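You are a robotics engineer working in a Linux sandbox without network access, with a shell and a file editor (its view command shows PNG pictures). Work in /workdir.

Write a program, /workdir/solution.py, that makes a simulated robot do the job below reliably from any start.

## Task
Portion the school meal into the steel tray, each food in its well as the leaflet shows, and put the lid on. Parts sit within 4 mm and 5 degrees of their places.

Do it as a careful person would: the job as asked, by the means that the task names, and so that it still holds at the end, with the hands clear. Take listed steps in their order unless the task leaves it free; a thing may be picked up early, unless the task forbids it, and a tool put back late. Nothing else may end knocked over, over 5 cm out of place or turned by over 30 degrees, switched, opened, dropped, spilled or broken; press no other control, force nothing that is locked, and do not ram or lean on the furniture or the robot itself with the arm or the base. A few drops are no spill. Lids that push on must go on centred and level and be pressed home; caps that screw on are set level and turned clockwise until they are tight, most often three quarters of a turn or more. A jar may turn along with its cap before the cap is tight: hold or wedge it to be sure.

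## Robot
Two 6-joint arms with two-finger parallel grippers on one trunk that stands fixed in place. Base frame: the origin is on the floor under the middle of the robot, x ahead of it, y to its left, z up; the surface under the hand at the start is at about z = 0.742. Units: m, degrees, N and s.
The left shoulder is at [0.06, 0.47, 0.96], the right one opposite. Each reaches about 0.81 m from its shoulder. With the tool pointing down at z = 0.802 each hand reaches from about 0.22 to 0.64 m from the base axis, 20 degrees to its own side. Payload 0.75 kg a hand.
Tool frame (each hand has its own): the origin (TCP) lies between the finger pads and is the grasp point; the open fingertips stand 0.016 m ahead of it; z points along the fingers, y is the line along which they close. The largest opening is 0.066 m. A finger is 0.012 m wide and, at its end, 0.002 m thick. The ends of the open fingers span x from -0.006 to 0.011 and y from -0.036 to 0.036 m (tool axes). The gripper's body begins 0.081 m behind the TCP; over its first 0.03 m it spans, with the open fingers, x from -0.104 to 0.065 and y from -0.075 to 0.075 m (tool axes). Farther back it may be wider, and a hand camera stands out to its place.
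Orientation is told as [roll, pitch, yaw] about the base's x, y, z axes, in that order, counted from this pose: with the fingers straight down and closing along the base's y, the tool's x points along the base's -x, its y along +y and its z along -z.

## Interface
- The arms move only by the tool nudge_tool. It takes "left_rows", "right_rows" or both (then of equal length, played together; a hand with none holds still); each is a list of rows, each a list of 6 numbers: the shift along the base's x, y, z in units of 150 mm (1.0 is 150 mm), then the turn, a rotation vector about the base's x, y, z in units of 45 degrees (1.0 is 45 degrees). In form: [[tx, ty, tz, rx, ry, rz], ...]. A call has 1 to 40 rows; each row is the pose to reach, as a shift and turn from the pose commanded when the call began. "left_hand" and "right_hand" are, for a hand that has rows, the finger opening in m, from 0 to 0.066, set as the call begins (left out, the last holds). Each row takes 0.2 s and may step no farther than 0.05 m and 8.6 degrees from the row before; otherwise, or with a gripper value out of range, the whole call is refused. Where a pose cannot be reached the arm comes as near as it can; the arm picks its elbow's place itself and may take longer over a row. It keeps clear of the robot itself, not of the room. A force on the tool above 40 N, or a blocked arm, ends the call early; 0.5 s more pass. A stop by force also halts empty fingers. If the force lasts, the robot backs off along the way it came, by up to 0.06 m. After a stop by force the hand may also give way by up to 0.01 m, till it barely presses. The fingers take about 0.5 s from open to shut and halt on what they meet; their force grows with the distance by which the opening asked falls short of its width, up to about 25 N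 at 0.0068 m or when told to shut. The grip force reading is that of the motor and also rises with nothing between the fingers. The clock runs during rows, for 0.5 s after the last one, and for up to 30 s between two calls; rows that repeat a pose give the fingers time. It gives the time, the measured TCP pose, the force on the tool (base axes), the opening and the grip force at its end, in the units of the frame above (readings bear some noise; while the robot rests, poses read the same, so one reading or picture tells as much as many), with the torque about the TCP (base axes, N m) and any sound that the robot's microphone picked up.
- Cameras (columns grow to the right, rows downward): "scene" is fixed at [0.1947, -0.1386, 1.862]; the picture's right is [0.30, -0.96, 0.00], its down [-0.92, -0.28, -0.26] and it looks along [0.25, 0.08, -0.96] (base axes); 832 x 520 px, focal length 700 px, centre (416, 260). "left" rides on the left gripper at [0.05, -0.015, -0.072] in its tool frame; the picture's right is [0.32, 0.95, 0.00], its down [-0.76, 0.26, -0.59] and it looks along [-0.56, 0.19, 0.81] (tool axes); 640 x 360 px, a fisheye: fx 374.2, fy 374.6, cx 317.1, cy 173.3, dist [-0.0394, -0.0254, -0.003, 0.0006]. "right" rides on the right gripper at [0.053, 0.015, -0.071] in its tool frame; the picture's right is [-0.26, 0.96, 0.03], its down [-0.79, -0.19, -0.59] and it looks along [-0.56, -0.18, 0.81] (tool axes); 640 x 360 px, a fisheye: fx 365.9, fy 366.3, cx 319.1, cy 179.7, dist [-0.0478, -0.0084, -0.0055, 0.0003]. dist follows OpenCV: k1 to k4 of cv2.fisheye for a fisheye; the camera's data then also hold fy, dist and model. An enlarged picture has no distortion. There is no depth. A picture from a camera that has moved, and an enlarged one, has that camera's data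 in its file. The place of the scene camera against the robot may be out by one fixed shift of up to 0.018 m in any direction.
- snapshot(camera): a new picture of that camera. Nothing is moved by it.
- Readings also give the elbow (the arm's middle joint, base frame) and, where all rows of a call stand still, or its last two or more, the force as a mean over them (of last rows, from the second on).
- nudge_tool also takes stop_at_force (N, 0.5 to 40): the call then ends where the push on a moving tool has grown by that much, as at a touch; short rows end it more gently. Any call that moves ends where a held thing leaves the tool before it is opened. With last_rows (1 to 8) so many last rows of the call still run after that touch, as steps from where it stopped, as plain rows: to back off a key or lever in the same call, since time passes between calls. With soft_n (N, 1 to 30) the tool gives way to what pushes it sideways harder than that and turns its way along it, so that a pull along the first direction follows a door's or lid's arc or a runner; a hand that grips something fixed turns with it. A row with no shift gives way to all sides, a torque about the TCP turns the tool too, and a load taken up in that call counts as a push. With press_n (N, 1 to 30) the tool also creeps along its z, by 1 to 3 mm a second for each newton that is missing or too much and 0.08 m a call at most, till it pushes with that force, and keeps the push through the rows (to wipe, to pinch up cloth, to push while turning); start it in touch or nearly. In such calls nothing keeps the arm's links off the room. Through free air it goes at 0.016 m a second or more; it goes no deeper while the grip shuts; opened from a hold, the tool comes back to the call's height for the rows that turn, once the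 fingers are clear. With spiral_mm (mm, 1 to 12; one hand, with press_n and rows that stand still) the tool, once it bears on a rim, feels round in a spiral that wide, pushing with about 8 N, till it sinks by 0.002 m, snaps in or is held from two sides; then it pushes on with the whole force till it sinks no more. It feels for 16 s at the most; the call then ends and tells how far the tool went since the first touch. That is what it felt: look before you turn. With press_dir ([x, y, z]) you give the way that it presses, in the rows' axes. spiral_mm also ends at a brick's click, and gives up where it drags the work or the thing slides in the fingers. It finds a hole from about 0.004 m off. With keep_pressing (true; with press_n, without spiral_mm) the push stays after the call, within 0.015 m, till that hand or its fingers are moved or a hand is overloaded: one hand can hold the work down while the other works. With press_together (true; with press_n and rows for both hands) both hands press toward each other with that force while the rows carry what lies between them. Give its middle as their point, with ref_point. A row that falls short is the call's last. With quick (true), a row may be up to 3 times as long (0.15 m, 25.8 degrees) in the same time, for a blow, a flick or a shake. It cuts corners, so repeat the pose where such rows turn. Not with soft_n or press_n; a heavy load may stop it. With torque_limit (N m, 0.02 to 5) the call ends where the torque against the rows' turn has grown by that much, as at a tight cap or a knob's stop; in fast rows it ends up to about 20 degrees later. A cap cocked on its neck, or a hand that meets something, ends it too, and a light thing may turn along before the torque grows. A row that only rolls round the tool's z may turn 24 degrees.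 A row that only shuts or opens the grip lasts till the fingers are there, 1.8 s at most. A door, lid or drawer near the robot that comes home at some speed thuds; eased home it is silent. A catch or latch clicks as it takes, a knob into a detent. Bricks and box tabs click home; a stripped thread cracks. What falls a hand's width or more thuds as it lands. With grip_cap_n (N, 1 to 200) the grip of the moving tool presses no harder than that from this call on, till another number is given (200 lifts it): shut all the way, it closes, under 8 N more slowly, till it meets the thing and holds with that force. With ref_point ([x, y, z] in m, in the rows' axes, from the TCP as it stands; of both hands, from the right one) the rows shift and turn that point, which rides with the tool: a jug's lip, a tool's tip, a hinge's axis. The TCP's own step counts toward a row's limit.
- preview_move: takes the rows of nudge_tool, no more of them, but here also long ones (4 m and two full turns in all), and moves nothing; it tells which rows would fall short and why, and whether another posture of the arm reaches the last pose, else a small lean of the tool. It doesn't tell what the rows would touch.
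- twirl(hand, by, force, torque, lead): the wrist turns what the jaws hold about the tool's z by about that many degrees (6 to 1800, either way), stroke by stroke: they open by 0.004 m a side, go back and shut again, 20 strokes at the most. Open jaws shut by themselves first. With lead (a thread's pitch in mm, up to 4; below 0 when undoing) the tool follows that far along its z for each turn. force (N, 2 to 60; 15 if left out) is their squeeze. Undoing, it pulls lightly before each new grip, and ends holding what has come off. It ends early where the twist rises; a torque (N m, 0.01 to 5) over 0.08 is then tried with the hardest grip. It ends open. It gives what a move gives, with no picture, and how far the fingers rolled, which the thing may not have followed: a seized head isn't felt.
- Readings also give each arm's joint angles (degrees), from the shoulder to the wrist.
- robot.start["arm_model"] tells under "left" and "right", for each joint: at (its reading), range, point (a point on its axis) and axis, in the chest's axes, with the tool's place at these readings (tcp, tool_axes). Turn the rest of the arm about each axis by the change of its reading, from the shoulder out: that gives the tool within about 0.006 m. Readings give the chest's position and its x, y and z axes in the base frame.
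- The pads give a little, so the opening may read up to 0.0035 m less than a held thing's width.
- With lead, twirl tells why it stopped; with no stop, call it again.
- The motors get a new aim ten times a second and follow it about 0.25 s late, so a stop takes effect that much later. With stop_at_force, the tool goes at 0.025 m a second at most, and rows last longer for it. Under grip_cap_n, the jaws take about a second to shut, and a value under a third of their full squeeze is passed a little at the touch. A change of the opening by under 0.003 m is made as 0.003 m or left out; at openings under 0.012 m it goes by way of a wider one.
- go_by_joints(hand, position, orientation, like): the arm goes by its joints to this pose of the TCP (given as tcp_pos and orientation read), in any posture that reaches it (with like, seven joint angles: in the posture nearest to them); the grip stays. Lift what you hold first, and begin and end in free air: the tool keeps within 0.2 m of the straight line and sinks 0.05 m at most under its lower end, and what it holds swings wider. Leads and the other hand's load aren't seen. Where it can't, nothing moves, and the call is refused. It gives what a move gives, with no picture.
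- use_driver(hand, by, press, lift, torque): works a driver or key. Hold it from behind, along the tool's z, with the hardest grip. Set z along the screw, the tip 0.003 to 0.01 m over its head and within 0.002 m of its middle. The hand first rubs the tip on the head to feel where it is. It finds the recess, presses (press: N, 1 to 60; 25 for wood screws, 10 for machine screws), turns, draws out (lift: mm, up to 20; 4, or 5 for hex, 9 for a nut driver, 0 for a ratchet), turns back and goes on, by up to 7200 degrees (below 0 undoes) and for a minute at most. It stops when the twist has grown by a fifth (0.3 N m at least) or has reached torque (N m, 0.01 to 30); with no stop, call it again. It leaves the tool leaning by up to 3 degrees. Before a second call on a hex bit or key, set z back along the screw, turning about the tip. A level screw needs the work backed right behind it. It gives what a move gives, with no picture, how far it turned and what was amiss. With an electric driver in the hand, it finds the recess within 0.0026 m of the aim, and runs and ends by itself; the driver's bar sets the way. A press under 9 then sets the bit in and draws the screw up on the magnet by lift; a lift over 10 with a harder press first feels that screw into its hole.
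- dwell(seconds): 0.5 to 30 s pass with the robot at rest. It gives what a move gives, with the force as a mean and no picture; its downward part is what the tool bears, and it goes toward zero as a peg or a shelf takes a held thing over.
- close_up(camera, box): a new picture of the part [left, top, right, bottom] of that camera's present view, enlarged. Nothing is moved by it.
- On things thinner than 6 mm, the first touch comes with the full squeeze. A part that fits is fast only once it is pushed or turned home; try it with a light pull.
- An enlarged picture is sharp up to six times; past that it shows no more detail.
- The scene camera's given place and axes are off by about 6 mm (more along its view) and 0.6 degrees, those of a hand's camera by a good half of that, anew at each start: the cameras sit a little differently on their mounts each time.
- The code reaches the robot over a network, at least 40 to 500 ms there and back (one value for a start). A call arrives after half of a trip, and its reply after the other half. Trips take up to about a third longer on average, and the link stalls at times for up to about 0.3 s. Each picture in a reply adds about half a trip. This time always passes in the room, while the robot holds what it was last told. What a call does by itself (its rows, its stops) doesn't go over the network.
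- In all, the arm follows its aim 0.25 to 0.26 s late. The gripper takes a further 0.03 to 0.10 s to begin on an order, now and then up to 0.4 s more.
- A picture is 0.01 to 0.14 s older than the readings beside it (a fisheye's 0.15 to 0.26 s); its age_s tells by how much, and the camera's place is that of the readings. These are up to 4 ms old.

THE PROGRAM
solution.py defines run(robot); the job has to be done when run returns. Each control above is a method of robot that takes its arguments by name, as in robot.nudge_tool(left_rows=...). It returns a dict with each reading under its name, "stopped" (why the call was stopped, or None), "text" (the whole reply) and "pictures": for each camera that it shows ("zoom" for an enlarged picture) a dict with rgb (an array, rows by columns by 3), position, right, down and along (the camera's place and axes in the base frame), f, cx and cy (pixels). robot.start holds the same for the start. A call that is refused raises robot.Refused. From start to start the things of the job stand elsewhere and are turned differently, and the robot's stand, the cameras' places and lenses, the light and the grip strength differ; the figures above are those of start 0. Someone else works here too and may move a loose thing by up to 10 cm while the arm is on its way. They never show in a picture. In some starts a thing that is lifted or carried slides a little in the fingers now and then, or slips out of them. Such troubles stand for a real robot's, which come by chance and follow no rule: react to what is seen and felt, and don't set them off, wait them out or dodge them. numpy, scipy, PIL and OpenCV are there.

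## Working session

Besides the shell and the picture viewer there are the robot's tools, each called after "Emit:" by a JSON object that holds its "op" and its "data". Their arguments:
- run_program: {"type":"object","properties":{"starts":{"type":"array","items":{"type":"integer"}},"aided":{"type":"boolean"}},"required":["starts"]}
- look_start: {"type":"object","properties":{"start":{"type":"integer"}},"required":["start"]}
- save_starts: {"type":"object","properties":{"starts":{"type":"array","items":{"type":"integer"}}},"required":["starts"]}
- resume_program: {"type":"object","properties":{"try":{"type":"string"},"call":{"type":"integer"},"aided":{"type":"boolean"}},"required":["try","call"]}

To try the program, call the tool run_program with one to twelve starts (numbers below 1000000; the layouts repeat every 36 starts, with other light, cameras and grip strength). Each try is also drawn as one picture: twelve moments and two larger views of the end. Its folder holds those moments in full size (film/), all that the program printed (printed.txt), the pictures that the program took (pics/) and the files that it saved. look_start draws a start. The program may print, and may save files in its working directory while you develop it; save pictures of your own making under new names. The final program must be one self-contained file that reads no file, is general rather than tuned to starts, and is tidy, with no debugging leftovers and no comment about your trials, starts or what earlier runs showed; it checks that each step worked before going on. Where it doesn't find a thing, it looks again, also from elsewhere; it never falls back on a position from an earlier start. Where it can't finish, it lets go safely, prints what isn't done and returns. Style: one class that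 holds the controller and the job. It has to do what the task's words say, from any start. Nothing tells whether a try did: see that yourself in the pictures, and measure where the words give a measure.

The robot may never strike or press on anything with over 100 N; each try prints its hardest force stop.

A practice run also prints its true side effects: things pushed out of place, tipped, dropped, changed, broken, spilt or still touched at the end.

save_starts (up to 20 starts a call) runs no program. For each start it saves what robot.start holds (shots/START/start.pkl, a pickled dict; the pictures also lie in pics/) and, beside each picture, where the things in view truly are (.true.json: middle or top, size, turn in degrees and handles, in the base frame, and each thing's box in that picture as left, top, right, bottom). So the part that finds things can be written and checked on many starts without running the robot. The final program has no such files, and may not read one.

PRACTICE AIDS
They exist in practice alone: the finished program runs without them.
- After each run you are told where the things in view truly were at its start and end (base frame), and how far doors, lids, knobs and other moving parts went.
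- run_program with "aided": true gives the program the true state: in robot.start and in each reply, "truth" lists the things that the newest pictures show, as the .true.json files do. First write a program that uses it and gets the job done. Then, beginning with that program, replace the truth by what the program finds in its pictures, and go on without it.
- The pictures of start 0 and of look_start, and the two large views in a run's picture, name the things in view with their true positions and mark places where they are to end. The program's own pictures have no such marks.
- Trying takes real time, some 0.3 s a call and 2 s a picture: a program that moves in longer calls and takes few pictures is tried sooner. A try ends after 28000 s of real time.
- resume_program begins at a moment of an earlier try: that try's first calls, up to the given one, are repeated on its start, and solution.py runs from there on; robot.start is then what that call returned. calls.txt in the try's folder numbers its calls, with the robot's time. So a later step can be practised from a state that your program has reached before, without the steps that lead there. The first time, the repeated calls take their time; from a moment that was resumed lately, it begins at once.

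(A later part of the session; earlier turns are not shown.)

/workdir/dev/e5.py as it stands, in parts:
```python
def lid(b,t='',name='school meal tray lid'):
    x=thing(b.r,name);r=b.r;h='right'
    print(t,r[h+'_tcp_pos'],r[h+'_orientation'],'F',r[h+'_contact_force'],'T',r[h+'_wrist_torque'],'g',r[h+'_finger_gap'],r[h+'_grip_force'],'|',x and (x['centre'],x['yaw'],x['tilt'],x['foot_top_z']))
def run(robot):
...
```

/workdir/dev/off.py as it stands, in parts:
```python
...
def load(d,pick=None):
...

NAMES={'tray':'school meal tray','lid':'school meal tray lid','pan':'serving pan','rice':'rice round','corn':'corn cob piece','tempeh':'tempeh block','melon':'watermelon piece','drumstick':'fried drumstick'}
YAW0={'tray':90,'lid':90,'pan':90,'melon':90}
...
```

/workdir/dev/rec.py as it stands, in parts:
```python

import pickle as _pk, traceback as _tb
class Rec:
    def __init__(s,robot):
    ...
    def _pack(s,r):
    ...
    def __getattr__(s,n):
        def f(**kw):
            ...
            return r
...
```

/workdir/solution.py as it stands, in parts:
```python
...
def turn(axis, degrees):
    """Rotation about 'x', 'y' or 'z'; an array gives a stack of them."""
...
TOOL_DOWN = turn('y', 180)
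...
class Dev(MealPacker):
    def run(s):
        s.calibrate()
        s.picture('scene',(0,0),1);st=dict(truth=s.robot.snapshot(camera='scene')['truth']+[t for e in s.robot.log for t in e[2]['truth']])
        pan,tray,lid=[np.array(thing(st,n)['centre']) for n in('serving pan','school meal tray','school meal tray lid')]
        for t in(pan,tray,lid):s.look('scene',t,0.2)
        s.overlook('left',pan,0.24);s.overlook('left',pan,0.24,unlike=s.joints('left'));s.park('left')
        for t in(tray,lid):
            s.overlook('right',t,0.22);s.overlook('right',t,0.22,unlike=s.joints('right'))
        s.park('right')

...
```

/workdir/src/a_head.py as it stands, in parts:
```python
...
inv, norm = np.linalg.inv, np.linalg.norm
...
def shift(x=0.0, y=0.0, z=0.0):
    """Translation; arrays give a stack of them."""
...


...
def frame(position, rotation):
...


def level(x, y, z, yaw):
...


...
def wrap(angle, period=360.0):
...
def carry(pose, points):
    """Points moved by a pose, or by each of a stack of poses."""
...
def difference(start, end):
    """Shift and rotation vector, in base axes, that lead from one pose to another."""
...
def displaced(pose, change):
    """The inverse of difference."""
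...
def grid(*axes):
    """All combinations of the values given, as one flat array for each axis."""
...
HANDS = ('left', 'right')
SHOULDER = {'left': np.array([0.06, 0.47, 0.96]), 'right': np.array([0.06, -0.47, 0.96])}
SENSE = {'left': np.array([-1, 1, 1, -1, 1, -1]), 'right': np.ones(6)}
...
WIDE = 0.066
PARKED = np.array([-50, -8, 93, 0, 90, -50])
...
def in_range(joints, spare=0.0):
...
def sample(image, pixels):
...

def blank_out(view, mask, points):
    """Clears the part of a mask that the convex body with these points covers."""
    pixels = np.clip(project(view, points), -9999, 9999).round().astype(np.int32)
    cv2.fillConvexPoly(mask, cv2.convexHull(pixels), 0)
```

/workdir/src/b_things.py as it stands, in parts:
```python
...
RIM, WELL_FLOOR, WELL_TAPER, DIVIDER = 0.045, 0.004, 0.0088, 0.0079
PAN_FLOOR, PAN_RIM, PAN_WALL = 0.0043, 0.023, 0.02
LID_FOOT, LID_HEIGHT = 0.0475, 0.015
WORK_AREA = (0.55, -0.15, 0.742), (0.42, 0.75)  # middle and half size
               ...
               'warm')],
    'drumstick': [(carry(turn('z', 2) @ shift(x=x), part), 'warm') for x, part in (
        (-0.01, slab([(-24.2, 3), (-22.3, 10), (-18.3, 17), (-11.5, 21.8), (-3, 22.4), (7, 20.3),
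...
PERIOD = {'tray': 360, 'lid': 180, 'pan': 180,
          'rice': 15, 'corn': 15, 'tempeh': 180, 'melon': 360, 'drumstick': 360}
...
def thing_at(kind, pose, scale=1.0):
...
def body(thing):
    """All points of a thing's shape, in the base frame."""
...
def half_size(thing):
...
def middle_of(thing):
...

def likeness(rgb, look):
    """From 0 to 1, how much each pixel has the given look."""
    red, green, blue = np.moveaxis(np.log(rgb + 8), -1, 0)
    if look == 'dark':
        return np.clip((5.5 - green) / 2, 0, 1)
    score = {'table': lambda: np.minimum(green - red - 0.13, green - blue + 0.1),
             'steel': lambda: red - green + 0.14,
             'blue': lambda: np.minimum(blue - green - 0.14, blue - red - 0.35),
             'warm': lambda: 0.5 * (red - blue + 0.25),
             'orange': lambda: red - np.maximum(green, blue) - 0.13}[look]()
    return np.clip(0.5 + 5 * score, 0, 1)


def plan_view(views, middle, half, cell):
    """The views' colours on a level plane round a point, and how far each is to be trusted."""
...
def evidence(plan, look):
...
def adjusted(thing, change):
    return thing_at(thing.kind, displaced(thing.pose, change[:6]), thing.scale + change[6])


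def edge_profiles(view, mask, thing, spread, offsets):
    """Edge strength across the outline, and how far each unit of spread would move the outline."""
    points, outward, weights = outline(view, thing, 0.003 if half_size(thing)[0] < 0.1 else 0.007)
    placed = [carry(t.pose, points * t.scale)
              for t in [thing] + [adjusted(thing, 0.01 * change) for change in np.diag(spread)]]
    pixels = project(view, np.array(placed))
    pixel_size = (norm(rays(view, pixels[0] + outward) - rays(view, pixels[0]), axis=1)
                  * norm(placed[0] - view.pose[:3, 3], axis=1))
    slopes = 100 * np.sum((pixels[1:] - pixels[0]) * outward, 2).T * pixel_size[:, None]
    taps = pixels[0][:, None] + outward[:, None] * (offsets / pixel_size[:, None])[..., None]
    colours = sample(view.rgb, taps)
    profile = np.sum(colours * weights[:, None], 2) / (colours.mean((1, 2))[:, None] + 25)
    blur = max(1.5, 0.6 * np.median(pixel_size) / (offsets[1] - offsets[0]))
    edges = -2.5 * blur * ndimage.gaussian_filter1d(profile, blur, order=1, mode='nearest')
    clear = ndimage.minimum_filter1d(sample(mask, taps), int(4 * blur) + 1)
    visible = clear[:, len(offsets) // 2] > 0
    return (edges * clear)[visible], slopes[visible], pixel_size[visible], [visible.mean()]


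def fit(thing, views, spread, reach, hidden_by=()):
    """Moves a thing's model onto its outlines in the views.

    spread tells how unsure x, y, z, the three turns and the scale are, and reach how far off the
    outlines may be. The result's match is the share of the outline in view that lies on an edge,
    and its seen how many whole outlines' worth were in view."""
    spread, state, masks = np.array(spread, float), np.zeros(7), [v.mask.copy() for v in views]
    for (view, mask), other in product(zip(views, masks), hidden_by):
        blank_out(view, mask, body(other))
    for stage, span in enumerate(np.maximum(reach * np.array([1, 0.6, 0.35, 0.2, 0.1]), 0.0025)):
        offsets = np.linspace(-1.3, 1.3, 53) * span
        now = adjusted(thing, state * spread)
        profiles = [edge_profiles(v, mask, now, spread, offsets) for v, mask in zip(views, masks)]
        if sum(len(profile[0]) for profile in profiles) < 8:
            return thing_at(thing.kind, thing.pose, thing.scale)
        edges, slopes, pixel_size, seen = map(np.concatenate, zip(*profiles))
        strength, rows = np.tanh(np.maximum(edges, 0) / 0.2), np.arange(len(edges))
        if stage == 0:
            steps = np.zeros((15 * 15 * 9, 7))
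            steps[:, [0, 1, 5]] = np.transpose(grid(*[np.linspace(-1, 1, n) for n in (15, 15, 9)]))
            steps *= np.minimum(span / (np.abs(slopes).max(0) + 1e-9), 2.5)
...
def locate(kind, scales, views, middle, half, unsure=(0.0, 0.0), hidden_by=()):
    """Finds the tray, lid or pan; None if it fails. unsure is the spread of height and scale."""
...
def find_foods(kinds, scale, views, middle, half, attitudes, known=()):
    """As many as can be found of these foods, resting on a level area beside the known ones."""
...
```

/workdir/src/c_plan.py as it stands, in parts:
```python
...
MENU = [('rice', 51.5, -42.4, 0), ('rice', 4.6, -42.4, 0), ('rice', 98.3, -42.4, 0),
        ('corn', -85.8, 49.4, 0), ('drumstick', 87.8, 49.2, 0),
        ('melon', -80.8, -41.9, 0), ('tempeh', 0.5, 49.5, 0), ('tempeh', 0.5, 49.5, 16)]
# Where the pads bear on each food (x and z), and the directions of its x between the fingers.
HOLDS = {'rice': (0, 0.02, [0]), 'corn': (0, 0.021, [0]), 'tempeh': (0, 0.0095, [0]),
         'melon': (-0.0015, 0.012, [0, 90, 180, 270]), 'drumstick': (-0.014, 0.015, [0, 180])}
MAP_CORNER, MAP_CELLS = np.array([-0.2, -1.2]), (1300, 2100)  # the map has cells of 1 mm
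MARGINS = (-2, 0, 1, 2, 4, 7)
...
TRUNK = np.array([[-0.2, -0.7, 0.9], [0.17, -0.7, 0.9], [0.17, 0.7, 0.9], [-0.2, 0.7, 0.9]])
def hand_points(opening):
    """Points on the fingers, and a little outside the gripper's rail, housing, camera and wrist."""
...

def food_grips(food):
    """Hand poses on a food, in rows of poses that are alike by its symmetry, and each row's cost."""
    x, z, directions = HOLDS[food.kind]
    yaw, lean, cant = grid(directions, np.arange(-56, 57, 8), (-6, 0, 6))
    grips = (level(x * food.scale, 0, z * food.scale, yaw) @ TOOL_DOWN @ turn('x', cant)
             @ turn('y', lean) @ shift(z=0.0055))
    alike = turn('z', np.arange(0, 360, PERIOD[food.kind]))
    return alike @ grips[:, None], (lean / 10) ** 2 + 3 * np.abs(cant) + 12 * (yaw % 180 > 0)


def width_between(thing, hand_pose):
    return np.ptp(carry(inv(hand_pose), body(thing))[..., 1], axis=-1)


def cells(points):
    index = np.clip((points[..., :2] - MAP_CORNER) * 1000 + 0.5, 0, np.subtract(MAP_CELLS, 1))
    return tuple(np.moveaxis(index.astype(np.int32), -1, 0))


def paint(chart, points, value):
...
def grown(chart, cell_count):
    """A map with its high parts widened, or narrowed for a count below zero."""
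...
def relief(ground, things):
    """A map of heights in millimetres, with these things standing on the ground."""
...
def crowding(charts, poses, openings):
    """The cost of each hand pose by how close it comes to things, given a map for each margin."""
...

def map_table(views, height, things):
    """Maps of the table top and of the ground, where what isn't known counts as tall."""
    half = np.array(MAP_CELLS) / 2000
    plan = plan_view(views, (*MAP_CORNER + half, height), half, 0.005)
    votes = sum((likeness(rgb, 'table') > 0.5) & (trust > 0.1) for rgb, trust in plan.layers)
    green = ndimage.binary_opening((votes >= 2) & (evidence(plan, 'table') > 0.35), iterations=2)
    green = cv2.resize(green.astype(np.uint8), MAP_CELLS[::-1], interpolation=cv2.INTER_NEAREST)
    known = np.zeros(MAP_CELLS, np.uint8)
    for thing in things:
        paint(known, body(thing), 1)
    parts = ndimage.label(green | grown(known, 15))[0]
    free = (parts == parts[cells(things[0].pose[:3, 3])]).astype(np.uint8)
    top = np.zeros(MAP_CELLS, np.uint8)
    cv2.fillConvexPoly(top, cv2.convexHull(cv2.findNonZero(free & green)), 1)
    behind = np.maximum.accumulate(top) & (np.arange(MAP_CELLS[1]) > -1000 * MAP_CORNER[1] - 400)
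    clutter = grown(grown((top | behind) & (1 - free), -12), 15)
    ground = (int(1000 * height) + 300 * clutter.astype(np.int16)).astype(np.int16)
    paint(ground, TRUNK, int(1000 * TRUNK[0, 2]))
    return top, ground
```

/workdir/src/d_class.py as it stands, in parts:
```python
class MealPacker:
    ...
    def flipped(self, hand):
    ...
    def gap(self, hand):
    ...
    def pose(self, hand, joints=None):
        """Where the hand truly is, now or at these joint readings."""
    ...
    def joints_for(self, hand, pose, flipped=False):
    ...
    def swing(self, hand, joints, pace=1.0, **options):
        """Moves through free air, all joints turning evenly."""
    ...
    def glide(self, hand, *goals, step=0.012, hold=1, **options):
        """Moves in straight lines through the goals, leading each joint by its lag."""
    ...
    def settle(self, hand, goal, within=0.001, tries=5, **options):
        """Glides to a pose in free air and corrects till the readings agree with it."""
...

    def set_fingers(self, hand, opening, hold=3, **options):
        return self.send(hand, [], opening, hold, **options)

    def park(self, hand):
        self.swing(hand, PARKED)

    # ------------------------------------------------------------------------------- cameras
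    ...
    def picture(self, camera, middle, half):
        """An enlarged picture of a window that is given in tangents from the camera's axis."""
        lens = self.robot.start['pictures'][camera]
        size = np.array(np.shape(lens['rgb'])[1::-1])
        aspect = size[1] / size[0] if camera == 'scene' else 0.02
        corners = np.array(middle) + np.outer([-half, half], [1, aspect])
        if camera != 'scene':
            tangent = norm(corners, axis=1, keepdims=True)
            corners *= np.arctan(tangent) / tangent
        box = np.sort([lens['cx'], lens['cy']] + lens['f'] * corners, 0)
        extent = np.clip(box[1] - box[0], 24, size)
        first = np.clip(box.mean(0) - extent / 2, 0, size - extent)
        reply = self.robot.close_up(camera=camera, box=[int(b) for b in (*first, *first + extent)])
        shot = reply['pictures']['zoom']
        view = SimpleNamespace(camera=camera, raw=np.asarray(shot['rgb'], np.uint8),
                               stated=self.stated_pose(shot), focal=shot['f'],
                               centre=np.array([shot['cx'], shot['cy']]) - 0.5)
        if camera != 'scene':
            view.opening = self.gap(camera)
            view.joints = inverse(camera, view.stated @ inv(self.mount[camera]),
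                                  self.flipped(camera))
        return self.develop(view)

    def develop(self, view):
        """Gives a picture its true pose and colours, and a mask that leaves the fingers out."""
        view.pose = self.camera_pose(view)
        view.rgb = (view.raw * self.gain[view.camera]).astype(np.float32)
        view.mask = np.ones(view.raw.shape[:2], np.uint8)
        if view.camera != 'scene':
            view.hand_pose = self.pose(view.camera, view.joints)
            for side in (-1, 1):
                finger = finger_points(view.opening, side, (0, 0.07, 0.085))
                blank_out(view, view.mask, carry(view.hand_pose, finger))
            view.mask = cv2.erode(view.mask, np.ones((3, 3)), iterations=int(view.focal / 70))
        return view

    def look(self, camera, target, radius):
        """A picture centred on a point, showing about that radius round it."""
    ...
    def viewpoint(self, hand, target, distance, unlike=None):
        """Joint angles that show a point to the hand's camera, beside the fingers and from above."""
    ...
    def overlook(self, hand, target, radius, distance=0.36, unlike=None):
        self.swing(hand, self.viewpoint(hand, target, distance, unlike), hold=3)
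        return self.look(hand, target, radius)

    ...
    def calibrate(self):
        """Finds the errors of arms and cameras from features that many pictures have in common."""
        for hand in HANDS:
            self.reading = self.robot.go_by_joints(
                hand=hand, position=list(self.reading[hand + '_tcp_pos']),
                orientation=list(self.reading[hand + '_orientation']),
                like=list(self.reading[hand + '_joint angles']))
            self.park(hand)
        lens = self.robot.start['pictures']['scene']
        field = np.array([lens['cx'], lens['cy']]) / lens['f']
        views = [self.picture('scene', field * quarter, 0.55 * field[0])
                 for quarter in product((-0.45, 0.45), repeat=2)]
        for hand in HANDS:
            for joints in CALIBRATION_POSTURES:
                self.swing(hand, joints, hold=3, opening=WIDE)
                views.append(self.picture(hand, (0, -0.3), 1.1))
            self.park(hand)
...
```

View /workdir/v/a.png

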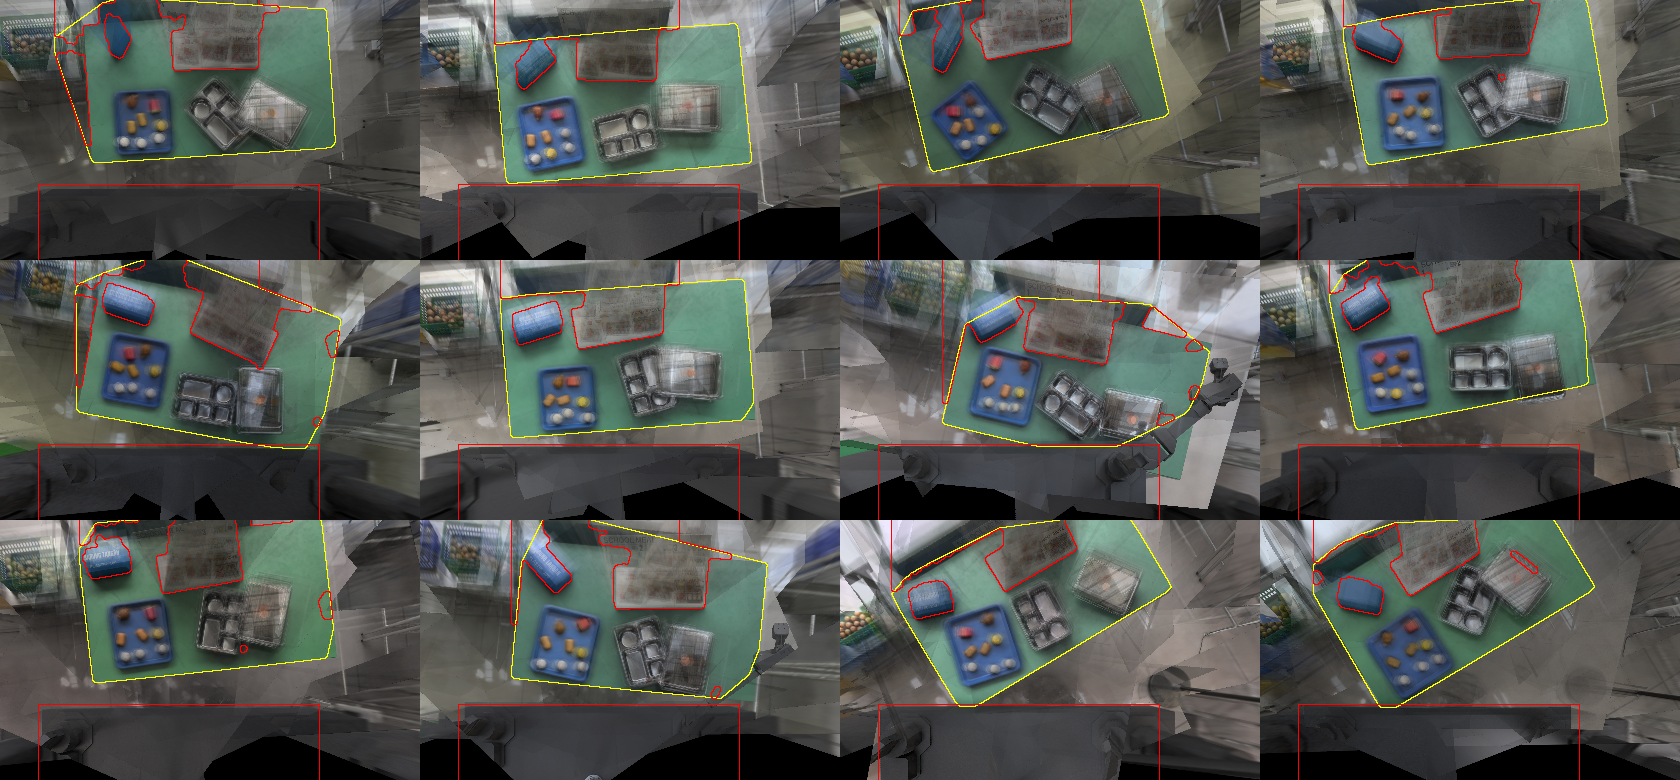

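```bash
cd /workdir && python - <<'E'
s=open('src/c_plan.py').read()
a=s.index('def map_table')
s=s[:a]+'''def map_table(views, height, things):
    """Maps of the table top and of the ground's height, on which all unknown things count as tall."""
    half = np.array(MAP_CELLS) / 2000
    plan = plan_view([without(view, things) for view in views], (*MAP_CORNER + half, height), half,
                     0.005)
    known = np.zeros(MAP_CELLS, np.uint8)
    for thing in things:
        paint(known, body(thing), 1)
    green = cv2.resize(evidence(plan, 'table'), MAP_CELLS[::-1])
    parts = ndimage.label(grown(grown((green > 0.6).astype(np.uint8) | grown(known, 25), -15), 15))[0]
    top = np.zeros(MAP_CELLS, np.uint8)
    bare = (parts == parts[cells(things[0].pose[:3, 3])]) & (green > 0.6)
    cv2.fillConvexPoly(top, cv2.convexHull(cv2.findNonZero(bare.astype(np.uint8))), 1)
    behind = np.maximum.accumulate(top) & (np.arange(MAP_CELLS[1]) > cells(SHOULDER['right'])[1])
    clutter = grown(grown((top | behind) & (green < 0.35) & (grown(known, 15) == 0), -25), 28)
    ground = int(1000 * height) + 300 * clutter.astype(np.int16)
    paint(ground, TRUNK, int(1000 * TRUNK[0, 2]))
    return top, ground
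'''
open('src/c_plan.py','w').write(s)
s=open('src/b_things.py').read()
s=s.replace('''def likeness(''','''def without(view, things):
    """A view with these things masked."""
    masked = SimpleNamespace(**{**vars(view), 'mask': view.mask.copy()})
    for thing in things:
        blank_out(masked, body(thing))
    return masked


def likeness(''',1)
s=s.replace('''    spread, state, masks = np.array(spread, float), np.zeros(7), [v.mask.copy() for v in views]
    for (view, mask), other in product(zip(views, masks), hidden_by):
        blank_out(view, mask, body(other))
''','''    spread, state, views = np.array(spread), np.zeros(7), [without(v, hidden_by) for v in views]
''')
s=s.replace("[edge_profiles(v, mask, now, spread, offsets) for v, mask in zip(views, masks)]","[edge_profiles(view, now, spread, offsets) for view in views]").replace("def edge_profiles(view, mask, ","def edge_profiles(view, ").replace("sample(mask, taps)","sample(view.mask, taps)")
s=s.replace('''    return thing_at(thing.kind, displaced(thing.pose, change[:6]), thing.scale + change[6])
''','''    """A thing shifted along and turned about its own axes through its middle, and scaled."""
    middle = shift(z=half_size(thing)[2] / 2)
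    return thing_at(thing.kind, thing.pose @ displaced(middle, change[:6]) @ inv(middle),
                    thing.scale + change[6])
''')
open('src/b_things.py','w').write(s)
s=open('src/a_head.py').read()
s=s.replace("def blank_out(view, mask, points):","def blank_out(view, points):").replace("part of a mask that","part of a view's mask that").replace("cv2.fillConvexPoly(mask,","cv2.fillConvexPoly(view.mask,")
open('src/a_head.py','w').write(s)
s=open('src/d_class.py').read()
s=s.replace("blank_out(view, view.mask, ","blank_out(view, ")
s=s.replace('''        #INIT
''','''        self.tray = self.pan = self.lid = self.table_top = self.ground = self.charts = None
        self.foods = []
''')
s=s.replace('''    def set_fingers(''','''    def travel(self, hand, goal, load=None, margin=0.018, **options):
        """Goes over everything on the map to a pose, or to the lowest clear place above it.

        load is the held thing, with its pose in the hand's frame."""
        start, end = self.joints(hand), self.joints_for(hand, goal, self.flipped(hand))
        count = int(np.abs(end - start) @ [0.3, 0.2, 0.2, 0.1, 0.1, 0.13]) + 2
        poses = self.pose(hand, np.linspace(start, end, count))
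        points = carry(poses, np.vstack([hand_points(WIDE)] + ([body(load)] if load else [])))
        below = grown(self.charts[-1], 12)[cells(points)] / 1000
        heights = poses[:, 2, 3] + np.maximum(below + margin - points[..., 2], 0).max(1)
        poses[:, 2, 3] = np.minimum(np.maximum.accumulate(heights),
                                    np.maximum.accumulate(heights[::-1])[::-1])
        return self.glide(hand, *poses, step=0.035, hold=3, **options)

    def set_fingers(''')
s=s.replace('''        self.swing(hand, PARKED)
''','''        if np.abs(self.joints(hand) - PARKED).max() > 5:
            self.travel(hand, self.pose(hand, PARKED), margin=0.04)
''').replace("            self.park(hand)\n","            self.swing(hand, PARKED)\n")
s=s.replace('''        self.swing(hand, self.viewpoint(hand, target, distance, unlike), hold=3)
''','''        self.park(OTHER[hand])
        self.travel(hand, self.pose(hand, self.viewpoint(hand, target, distance, unlike)), margin=0.04)
''')
open('src/d_class.py','w').write(s)
s=open('src/a_head.py').read()
s=s.replace("SHOULDER = {","OTHER = {'left': 'right', 'right': 'left'}\nSHOULDER = {",1)
open('src/a_head.py','w').write(s)
E
cat > src/e_job.py <<'E'

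    # ------------------------------------------------------------------------ keeping track

    def chart(self, *left_out):
        """Maps all things but these."""
        things = [self.pan, self.tray, self.lid] + sorted(self.foods, key=lambda f: f.pose[2, 3])
        chart = relief(self.ground, [t for t in things if not any(t is x for x in left_out)])
        self.charts = [grown(chart, margin) for margin in MARGINS]

    def find_vessels(self, views):
        """Finds lid, tray and pan anywhere on the table, and maps the table."""
        middle, half = np.array(WORK_AREA[0]), WORK_AREA[1]
        lid = locate('lid', [1], views, middle + [0, 0, LID_FOOT], half, (0.01, 0.03))
        pan = locate('pan', [0.95, 1.04], views, middle, half, (0.01, 0.04))
        tray = lid and locate('tray', [lid.scale], views, middle, half, (0.01, 0.02), [lid])
        if not (tray and pan):
            raise RuntimeError('tray, lid and pan were not all found')
        self.lid, self.pan, self.tray = lid, pan, tray
        self.table_top, self.ground = map_table(views, pan.pose[2, 3], [tray, pan, lid])
        self.chart()

    def inspect(self, hand, thing):
        """Two pictures of a vessel from above, with the hand turned between them."""
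        first = self.overlook(hand, middle_of(thing), 0.23)
        return [first, self.overlook(hand, middle_of(thing), 0.23, unlike=first.joints)]

    def survey(self):
        views = [self.look('scene', middle_of(self.tray), 0.2)] + self.inspect('right', self.tray)
        self.tray = fit(self.tray, views, (0.003, 0.003, 0.001, 0, 0, 1, 0.004), 0.006, [self.lid])
        self.park('right')
        views = [self.look('scene', middle_of(self.pan), 0.2)] + self.inspect('left', self.pan)
        self.foods = find_foods([kind for kind, *_ in MENU], self.tray.scale, views,
                                self.pan.pose[:3, 3] + [0, 0, PAN_FLOOR], (0.19, 0.19), [np.eye(4)])

    # ------------------------------------------------------------------------------ the food

    def place_of(self, course):
        _, x, y, z = MENU[course]
        return self.tray.pose @ shift(*np.array([x, y, z + 1000 * WELL_FLOOR]) * self.tray.scale / 1000)

    def strain(self, hand, poses, flipped=False):
        """The cost of the arm's posture at each pose; infinite unless it can also rise from there."""
        joints = self.joints_for(hand, np.array([poses, shift(z=0.07) @ poses]), flipped)
        usable = np.all(in_range(joints, 2.5) & (np.abs(joints[..., 4]) > 12), 0)
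        cost = 0.6 * np.maximum(38 - joints[0, ..., 2], 0) + 0.005 * np.abs(joints[0, ..., 5])
        return np.where(usable, cost, np.inf)

    def effort(self, hand, poses, openings, flipped=False):
        cost = self.strain(hand, poses, flipped)
        able = np.isfinite(cost)
        cost[able] += crowding(self.charts, poses[able], np.broadcast_to(openings, able.shape)[able])
        return cost

    def transfers(self, hand, food, start, ends):
        """The best way to take a food from a pose to each of several others."""
        grips, cost = food_grips(food)
        openings = width_between(food, food.pose @ grips[:, :1]) + 0.005
        taking = cost[:, None] + self.effort(hand, start @ grips, openings)
        rows = np.argsort(taking.min(1))[:70]
        putting = self.effort(hand, np.array(ends)[:, None, None] @ grips[rows], openings[rows])
        ways = []
        for end, costs in zip(ends, putting + taking[rows].min(1)[:, None]):
            row, last = np.unravel_index(costs.argmin(), costs.shape)
            grip = grips[rows[row], taking[rows[row]].argmin()]
            ways.append(SimpleNamespace(hand=hand, food=food, cost=costs.min(), grip=grip,
                                        goal=end @ grips[rows[row], last] @ inv(grip)))
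        return ways

    def free_places(self, food):
        """Poses on the pan's floor where a food has room, those handiest for both arms first."""
        x, y, yaw = grid(np.arange(-0.14, 0.14, 0.007), np.arange(-0.14, 0.14, 0.007),
                         np.arange(0, PERIOD[food.kind], 15))
        poses = self.pan.pose @ level(x, y, PAN_FLOOR, yaw)
        edge = carry(poses, 1.1 * carry(inv(food.pose), body(food))[::3])
        poses = poses[np.all(self.charts[-2][cells(edge)] < 1000 * poses[0, 2, 3] + 1.5, 1)]
        left, right = (norm(poses[:, :2, 3] - SHOULDER[hand][:2], axis=1) for hand in HANDS)
        return poses[np.argsort(np.maximum(left - 0.03, right))]

    def plan_move(self, food, place):
        """The next transfer that brings a food to its place: directly, or to where the right hand
        can fetch it."""
        self.chart(food)
        ways = [self.transfers(hand, food, food.pose, [place])[0] for hand in HANDS]
        stops = self.free_places(food)[:40 * PERIOD[food.kind] // 15:max(PERIOD[food.kind] // 51, 1)]
        if len(stops):
            for way, onward in zip(self.transfers('left', food, food.pose, stops),
                                   self.transfers('right', food, place, stops)):
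                way.cost = 0.5 * way.cost + onward.cost + 12
                ways.append(way)
        best = min(ways, key=lambda way: way.cost)
        best.direct = any(best is way for way in ways[:2])
        return best

    def sight(self, hand, food, reach, spread=(0.004, 0.004, 0.0007, 0, 0, 4, 0)):
        """A food's pose from a close picture."""
        view = self.look(hand, middle_of(food), 0.07)
        nearer = [f for f in self.foods if norm(middle_of(f) - middle_of(food)) > 0.03
                  and norm(middle_of(f) - view.pose[:3, 3]) < norm(middle_of(food) - view.pose[:3, 3])]
        seen = fit(food, [view], np.multiply(spread, [1, 1, 1, 1, 1, PERIOD[food.kind] > 15, 1]),
                   reach, nearer)
        self.note(food, seen, view) #DEV
        return seen

    def pick(self, way):
        """Takes up a food; gives it with its pose in the hand's frame."""
        hand, food = way.hand, way.food
        self.chart()
        self.park(OTHER[hand])
        width = width_between(food, food.pose @ way.grip)
        self.travel(hand, food.pose @ way.grip, opening=WIDE)
        seen = self.sight(hand, food, 0.008)
        if seen.match < 0.5:
            raise RuntimeError(f'the {food.kind} is no longer where it was')
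        food.pose = seen.pose
        self.chart(food)
        grip = food.pose @ way.grip
        openings = np.minimum(width + np.array([0.014, 0.011, 0.008, 0.005]), WIDE)
        opening = openings[np.argmin(crowding(self.charts, np.array([grip] * 4), openings)
                                     + [0, 3, 9, 25])]
        self.settle(hand, shift(z=self.pose(hand)[2, 3] - grip[2, 3] - 0.012) @ grip, opening=opening)
        self.settle(hand, grip)
        self.set_fingers(hand, 0, hold=7, grip_cap_n=5)
        held = thing_at(food.kind, inv(self.pose(hand)) @ food.pose, food.scale)
        held.pose = shift(y=-middle_of(held)[1]) @ held.pose
        self.say('shut', width, self.gap(hand), self.reading[hand + '_grip_force'], difference(grip, self.pose(hand))) #DEV
        self.glide(hand, shift(z=0.02) @ self.pose(hand), hold=3)
        self.sight(hand, thing_at(food.kind, self.pose(hand) @ held.pose, food.scale), 0.006, (0.003, 0.003, 0.003, 2, 2, 4, 0))
        return held

    def put(self, way, held):
        hand, food = way.hand, way.food
        self.travel(hand, way.goal @ inv(held.pose), held)
        self.sight(hand, thing_at(food.kind, self.pose(hand) @ held.pose, food.scale), 0.006, (0.003, 0.003, 0.003, 2, 2, 4, 0))
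        self.picture(hand, (0, -0.3), 1.1) #DEV
        goal = shift(z=0.001) @ way.goal @ inv(held.pose)
        self.settle(hand, shift(z=self.pose(hand)[2, 3] - goal[2, 3] - 0.012) @ goal)
        self.settle(hand, shift(z=0.005) @ goal)
        self.glide(hand, goal, hold=2)
        self.say('down', difference(goal, self.pose(hand)), self.reading[hand + '_contact_force']) #DEV
        food.pose = way.goal
        self.set_fingers(hand, self.gap(hand) + 0.007)
        self.glide(hand, shift(z=0.055) @ goal)
        self.set_fingers(hand, WIDE)
        food.pose = self.sight(hand, food, 0.006).pose
        self.chart()
E
cat > dev/x2.py <<'E'

class Dev(MealPacker):
    NAMES={'tray':'school meal tray','lid':'school meal tray lid','pan':'serving pan','rice':'rice round','corn':'corn cob piece','tempeh':'tempeh block','melon':'watermelon piece','drumstick':'fried drumstick'}
    YAW0={'tray':90,'lid':90,'pan':90,'melon':90}
    extra=[];G=np.eye(4)
    def say(s,*a):
        f=lambda x:(np.round(x*[1e3,1e3,1e3,1,1,1],1).tolist() if x.shape==(6,) else x.round(4).tolist()) if isinstance(x,np.ndarray) else round(float(x),4) if isinstance(x,(float,np.floating)) else x
        print(len(s.robot.log)-1,*map(f,a))
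    def true(s,t):
        for e in s.robot.log[::-1]:
            if e[0] in('close_up','snapshot','start'):
                c=[x for x in e[2].get('truth',[]) if x['name']==s.NAMES[t.kind]]
                return min(c,key=lambda x:norm(x['centre']-middle_of(t))) if c else None
    def tpose(s,t):
        x=s.true(t)
        return None if x is None else level(*x['centre'],x['yaw']+s.YAW0.get(t.kind,0))@shift(z=-half_size(t)[2]/2)
    def note(s,guess,seen,view):
        s.extra.append((len(s.robot.log)-1,dict(vars(guess)),dict(vars(seen))))
        p=s.tpose(guess);e='-'
        if p is not None:e=difference(guess.pose,s.G@p);e[5]=wrap(e[5],PERIOD[guess.kind])*(PERIOD[guess.kind]>15);e[3:5]=s.true(guess)['tilt'],0
        s.say('  see',guess.kind,'m%.2f s%.2f'%(seen.match,seen.seen),difference(guess.pose,seen.pose),'true',e)
    def run(s):
        s.find_vessels(s.calibrate());s.survey()
        s.look('scene',middle_of(s.tray),.2);s.G=s.tray.pose@inv(s.tpose(s.tray));s.say('gauge',difference(s.tpose(s.tray),s.tray.pose),len(s.foods))
        left=list(s.foods)
        for c,(kind,*_) in enumerate(MENU):
            for k in range(2):
                way=min((s.plan_move(f,s.place_of(c)) for f in left if f.kind==kind),key=lambda w:w.cost)
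                s.say('==',kind,way.hand,way.direct,way.cost,'lean %.0f'%np.degrees(np.arccos(-way.grip[2,2])),'t',s.reading['time_s'])
                if not np.isfinite(way.cost):break
                s.put(way,s.pick(way))
                if way.direct:
                    left=[f for f in left if f is not way.food]
                    v=s.overlook(way.hand,middle_of(s.tray),.2,.3);t=fit(s.tray,[v],(.003,.003,0,0,0,1,0),.006,[s.lid]);s.note(s.tray,t,v)
                    f=thing_at(kind,way.goal,way.food.scale);s.note(f,fit(f,[v],(.003,.003,0,0,0,3,0),.006),v)
                    break
        for h in HANDS:s.park(h)
        s.look('scene',middle_of(s.tray),.2);s.inspect('right',s.tray)
E
cat src/*.py dev/x2.py dev/rec.py > solution.py; cat > dev/t10.py <<'E'
from off import *
for d in sorted(glob.glob('runs/016*')):
    m,V,L=load(d);m.lid,m.tray,m.pan=[SimpleNamespace(**t) for t in pickle.load(open(d+'/big.pkl','rb'))]
    m.table_top,m.ground=map_table(V[:24],m.pan.pose[2,3],[m.tray,m.pan,m.lid])
    m.foods=find_foods([k for k,*_ in MENU],m.tray.scale,[V[25],V[28],V[29]],m.pan.pose[:3,3]+[0,0,PAN_FLOOR],(.19,.19),[np.eye(4)]);left=list(m.foods);o=[];t0=time.time()
    for c,(kind,*_) in enumerate(MENU):
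        way=min((m.plan_move(f,m.place_of(c)) for f in left if f.kind==kind),key=lambda w:w.cost)
        o.append('%s %s%.0f'%(kind[:2],way.hand[0] if way.direct else '>',way.cost));way.food.pose=m.place_of(c);left=[f for f in left if f is not way.food]
    print(d[-2:],int(d[-2:])%36,o,round(time.time()-t0,1))
E
cd dev; python t10.py
```

```text
43 7 ['ri r11', 'ri >15', 'ri >15', 'co >33', 'dr linf', 'me >61', 'te linf', 'te >46'] 5.1
47 11 ['ri r10', 'ri >18', 'ri l3', 'co >27', 'dr l46', 'me >58', 'te linf', 'te >39'] 5.2
51 15 ['ri linf', 'ri linf', 'ri linf', 'co linf', 'dr linf', 'me linf', 'te linf', 'te linf'] 3.6
52 16 ['ri r3', 'ri >34', 'ri >18', 'co >15', 'dr linf', 'me linf', 'te >30', 'te >15'] 3.8
53 17 ['ri l26', 'ri linf', 'ri l31', 'co linf', 'dr l51', 'me linf', 'te linf', 'te l14'] 4.1
58 22 ['ri r0', 'ri linf', 'ri >17', 'co r9', 'dr >38', 'me linf', 'te >21', 'te >14'] 5.1
61 25 ['ri r0', 'ri r3', 'ri >12', 'co r4', 'dr linf', 'me >17', 'te >21', 'te >12'] 5.0
62 26 ['ri r16', 'ri >38', 'ri >56', 'co linf', 'dr linf', 'me linf', 'te linf', 'te linf'] 4.2
65 29 ['ri r11', 'ri >26', 'ri >31', 'co linf', 'dr linf', 'me linf', 'te linf', 'te linf'] 3.9
68 32 ['ri r3', 'ri >15', 'ri >15', 'co >18', 'dr linf', 'me >85', 'te >64', 'te >22'] 4.4
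74 2 ['ri r19', 'ri r9', 'ri linf', 'co >16', 'dr linf', 'me >40', 'te linf', 'te >21'] 4.7
86 14 ['ri linf', 'ri r39', 'ri linf', 'co r55', 'dr linf', 'me >40', 'te linf', 'te linf'] 4.7
```

```bash
cd /workdir/dev; python - <<'E'
from off import *
for s in (1,):
  tray=thing_at('tray',level(.4,-.2,.7404,20),s);R=relief(np.full(MAP_CELLS,740,np.int16),[tray]);M=list(range(-6,9));C=[grown(R,k) for k in M]
  for kind,x,y,z in MENU:
    f=thing_at(kind,tray.pose@shift(x*s/1e3,y*s/1e3,(z+4)*s/1e3),s);g,c=food_grips(f);o=width_between(f,f.pose@g[:,:1])+.005
    sh,sp=hand_points(0),hand_points(1)-hand_points(0)
    P=carry(f.pose@g,(sh+sp*o[...,None,None]));ok=sum(np.all(1000*P[...,2]>c[cells(P)],-1) for c in C).max(1)-7
    print(kind,round(float(o[1,0]),4),ok.reshape(-1,15,3)[0,:,1],ok.reshape(-1,15,3)[0,7])
E
```

```text
rice 0.0504 [-7  6  8  8  8  8  8  8  8  8  8  8  8 -7 -7] [8 8 8]
rice 0.0504 [-7  0  3  5  8  8  8  8  8  8  8  5 -1 -7 -7] [8 8 8]
rice 0.0504 [-7 -4  3  5  8  8  8  8  8  8  8  2 -1 -7 -7] [8 8 8]
corn 0.052 [-7 -5 -4  0  3  4  7  5  6  4  3 -3 -5 -7 -7] [5 5 4]
drumstick 0.0498 [-7 -7 -7 -7 -6 -3  0  1  1 -1 -2 -4 -5 -7 -7] [-3  1  0]
melon 0.0518 [-7 -7 -7 -7 -3 -1  2  4  1 -2 -7 -7 -7 -7 -7] [3 4 0]
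tempeh 0.0434 [-7 -7 -7 -6 -2  1  2  2  2  1 -2 -7 -7 -7 -7] [2 2 2]
tempeh 0.0434 [-7 -7 -5 -2  6  7  8  7  8  7  6  4 -5 -7 -7] [8 7 8]
```

```bash
cd /workdir && python - <<'E'
s=open('src/c_plan.py').read()
a=s.index("# Where the pads bear");b=s.index("MAP_CORNER, MAP_CELLS =")
s=s[:a]+'''# Where the pads bear on each food (x and z), and its width between them for each yaw of the hand.
HOLDS = {'rice': (0, 0.02, {0: 0.0455}), 'corn': (0, 0.021, {0: 0.047}),
         'tempeh': (0, 0.0095, {0: 0.0385}), 'drumstick': (-0.014, 0.0165, {0: 0.045, 180: 0.045}),
         'melon': (-0.0015, 0.0145, {0: 0.0425, 90: 0.0585, 180: 0.0425, 270: 0.0585})}
'''+s[b:]
a=s.index("def food_grips");b=s.index("def cells")
s=s[:a]+'''def food_grips(food):
    """Hand poses on a food, in rows that are alike by its symmetry, with each row's width and cost."""
    x, z, widths = HOLDS[food.kind]
    yaw, lean, cant = grid(list(widths), np.arange(-48, 49, 6), (-6, 0, 6))
    grips = (level(x * food.scale, 0, z * food.scale, yaw) @ TOOL_DOWN @ turn('x', cant)
             @ turn('y', lean) @ shift(z=0.0055))
    return (turn('z', np.arange(0, 360, PERIOD[food.kind])) @ grips[:, None],
            food.scale * np.array([[widths[a]] for a in yaw]),
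            (lean / 10) ** 2 + 3 * np.abs(cant) + 12 * (yaw % 180 > 0))


'''+s[b:]
open('src/c_plan.py','w').write(s)
s=open('src/e_job.py').read()
s=s.replace('''        grips, cost = food_grips(food)
        openings = width_between(food, food.pose @ grips[:, :1]) + 0.005
''','''        grips, widths, cost = food_grips(food)
        openings = widths + 0.005
''').replace("grip=grip,\n","grip=grip,\n                                        width=widths[rows[row], 0],\n").replace("        width = width_between(food, food.pose @ way.grip)\n","        width = way.width\n")
open('src/e_job.py','w').write(s)
E
cat src/*.py dev/x2.py dev/rec.py > solution.py; cd dev; python t10.py | tail -7
```

```text
58 22 ['ri r0', 'ri linf', 'ri >17', 'co r7', 'dr >38', 'me linf', 'te >21', 'te >14'] 6.7
61 25 ['ri r0', 'ri r2', 'ri >12', 'co r4', 'dr linf', 'me >13', 'te >21', 'te >12'] 6.7
62 26 ['ri r18', 'ri linf', 'ri >51', 'co >71', 'dr linf', 'me linf', 'te linf', 'te linf'] 5.4
65 29 ['ri r9', 'ri >24', 'ri >29', 'co linf', 'dr linf', 'me linf', 'te linf', 'te >72'] 5.2
68 32 ['ri r3', 'ri >15', 'ri >16', 'co >24', 'dr linf', 'me >31', 'te >61', 'te >19'] 6.2
74 2 ['ri r21', 'ri r6', 'ri linf', 'co >17', 'dr linf', 'me >17', 'te linf', 'te >21'] 5.7
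86 14 ['ri linf', 'ri r32', 'ri linf', 'co r56', 'dr linf', 'me >17', 'te linf', 'te linf'] 6.6
```

Emit:
{"op": "run_program", "data": {"starts": [1], "aided": true}}

```text
start 1: the program ran to its end; ended at 1096 s after 490 calls; force stops 0; side effects: none; picture: runs/017_start1/film.png
truly, at the start (base frame, m): school meal tray middle [0.461, -0.2, 0.758], turned -75.0 degrees; rice round middle [0.333, 0.206, 0.758], turned 37.0 degrees; rice round middle [0.337, 0.151, 0.758], turned 144.0 degrees; rice round middle [0.339, 0.067, 0.758], turned -163.0 degrees; tempeh block middle [0.433, 0.223, 0.749], turned -17.0 degrees; tempeh block middle [0.438, 0.142, 0.749], turned 66.0 degrees; fried drumstick middle [0.515, 0.162, 0.755], turned 34.0 degrees; corn cob piece middle [0.413, 0.034, 0.758], turned 170.0 degrees; watermelon piece middle [0.511, 0.073, 0.752], turned -78.0 degrees; school meal tray lid middle [0.539, -0.507, 0.79], turned 156.0 degrees; serving pan middle [0.429, 0.132, 0.748], turned -88.0 degrees
truly, at the end (base frame, m): school meal tray middle [0.462, -0.201, 0.758], turned -75.0 degrees; rice round middle [0.568, -0.215, 0.758], turned -44.0 degrees; rice round middle [0.478, -0.238, 0.758], turned 103.0 degrees; rice round middle [0.52, -0.229, 0.758], turned 3.0 degrees; tempeh block middle [0.45, -0.153, 0.748], turned 14.0 degrees; tempeh block middle [0.449, -0.151, 0.764], turned -165.0 degrees; fried drumstick middle [0.532, -0.132, 0.754], turned 16.0 degrees; corn cob piece middle [0.369, -0.176, 0.757], turned 75.0 degrees; watermelon piece middle [0.396, -0.261, 0.751], turned -75.0 degrees; school meal tray lid middle [0.539, -0.507, 0.79], turned 156.0 degrees; serving pan middle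 [0.431, 0.131, 0.748], turned -88.0 degrees; lid stand middle [0.545, -0.496, 0.762], turned -61.0 degrees
 -0.2, -0.1]
383   see tempeh m1.00 s0.71 [-0.2, 0.1, 0.2, -0.2, -1.2, -1.1] true [-4.8, -0.5, 0.0, 0.0, 0.0, 0.7]
385   see tempeh m1.00 s0.71 [0.1, 0.0, 0.2, -0.4, -1.2, -1.0] true [-1.9, -1.2, -1.2, 0.0, 0.0, 0.5]
394 down [-0.2, 0.5, -0.1, -0.1, 0.1, -0.0] [-1.3, -0.2, 2.1]
398   see tempeh m1.00 s1.00 [-0.6, 0.6, 0.1, 0.0, 0.0, -0.2] true [-1.9, -1.3, -1.5, 0.0, 0.0, 0.2]
398 == tempeh right True 9.5102 lean 6 t 876.0
403   see tempeh m0.97 s1.00 [-0.1, -1.2, -0.3, 0.0, 0.0, 0.6] true [-1.3, -1.9, -1.6, 0.0, 0.0, 0.4]
412 shut 0.0378 0.0364 5.4 [-0.6, 1.7, 0.3, 0.2, 0.1, -0.3]
414   see tempeh m1.00 s0.73 [-0.7, 0.7, -2.0, -0.5, 1.4, 0.3] true [-1.4, -0.4, -1.5, 0.0, 0.0, -0.2]
416   see tempeh m0.88 s0.73 [-0.8, 0.3, -2.5, -0.7, 0.6, 0.1] true [-0.2, 0.8, -1.4, 0.0, 0.0, -0.9]
420 down [1.0, 0.3, 1.0, 0.1, -0.1, -0.3] [-6.4, -5.5, 3.0]
424   see tempeh m0.79 s1.00 [2.0, -0.0, 0.0, 0.0, 0.0, -1.9] true [1.1, -0.1, 1.0, 0.0, 0.0, -1.0]
426   see tray m0.85 s0.92 [0.8, -1.0, 0.0, 0.0, 0.0, -0.4] true [1.0, -1.0, 0.0, 0.0, 0.0, 0.0]
426   see tempeh m0.75 s1.00 [-0.5, -0.6, 0.0, -0.0, -0.0, 0.1] true [1.1, -0.1, 1.0, 0.0, 0.0, -1.0]
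426 == tempeh left False 13.6591 lean 0 t 943.4
431   see tempeh m0.98 s1.00 [-0.9, -0.2, 0.3, 0.0, 0.0, 0.3] true [-3.4, -0.5, -0.9, 0.0, 0.0, -0.1]
435 shut 0.0378 0.0368 3.6 [-0.4, 0.4, -1.9, 0.1, -0.1, -0.0]
437   see tempeh m1.00 s0.71 [-0.4, -0.4, -0.3, -1.2, 0.3, -0.6] true [-2.2, -0.8, -1.7, 0.0, 0.0, -0.5]
439   see tempeh m1.00 s0.71 [0.5, -0.5, -0.3, -0.9, -1.2, -0.9] true [-1.7, -1.9, -1.7, 1.0, 0.0, -0.3]
448 down [1.3, -2.8, 1.7, -0.6, -0.2, 0.1] [-2.3, 4.4, 2.2]
452   see tempeh m1.00 s1.00 [2.1, -2.8, -0.0, 0.0, 0.0, -0.3] true [-0.1, -4.3, -1.5, 0.0, 0.0, 0.2]
452 == tempeh right True 1.44 lean 6 t 996.4
457   see tempeh m1.00 s1.00 [-0.1, -1.2, -0.6, 0.0, 0.0, 0.0] true [-2.2, -1.5, -1.5, 0.0, 0.0, 0.5]
462 shut 0.0378 0.0368 4.3 [0.9, 0.0, 1.5, 0.1, -0.2, -0.2]
464   see tempeh m0.98 s0.71 [-0.5, 0.9, -1.5, -0.2, 0.9, 0.3] true [-0.8, -0.0, -0.9, 0.0, 0.0, -0.4]
466   see tempeh m0.81 s0.73 [-0.7, 0.1, -1.9, -0.3, 0.1, 0.1] true [-0.1, 0.8, -0.4, 0.0, 0.0, -0.5]
476 down [0.4, 1.4, 1.2, 0.5, -0.2, 0.1] [-0.5, 0.6, 2.3]
480   see tempeh m0.76 s1.00 [-3.4, 0.4, 0.1, 0.0, 0.0, -0.3] true [0.1, 1.9, 1.3, 0.0, 0.0, 0.0]
482   see tray m0.84 s0.92 [0.9, -0.8, 0.0, 0.0, 0.0, -0.4] true [1.0, -1.0, 0.0, 0.0, 0.0, 0.0]
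482   see tempeh m0.73 s1.00 [-1.3, 1.5, 0.0, 0.0, 0.0, -0.0] true [0.1, 1.9, 1.3, 0.0, 0.0, 0.0]
```

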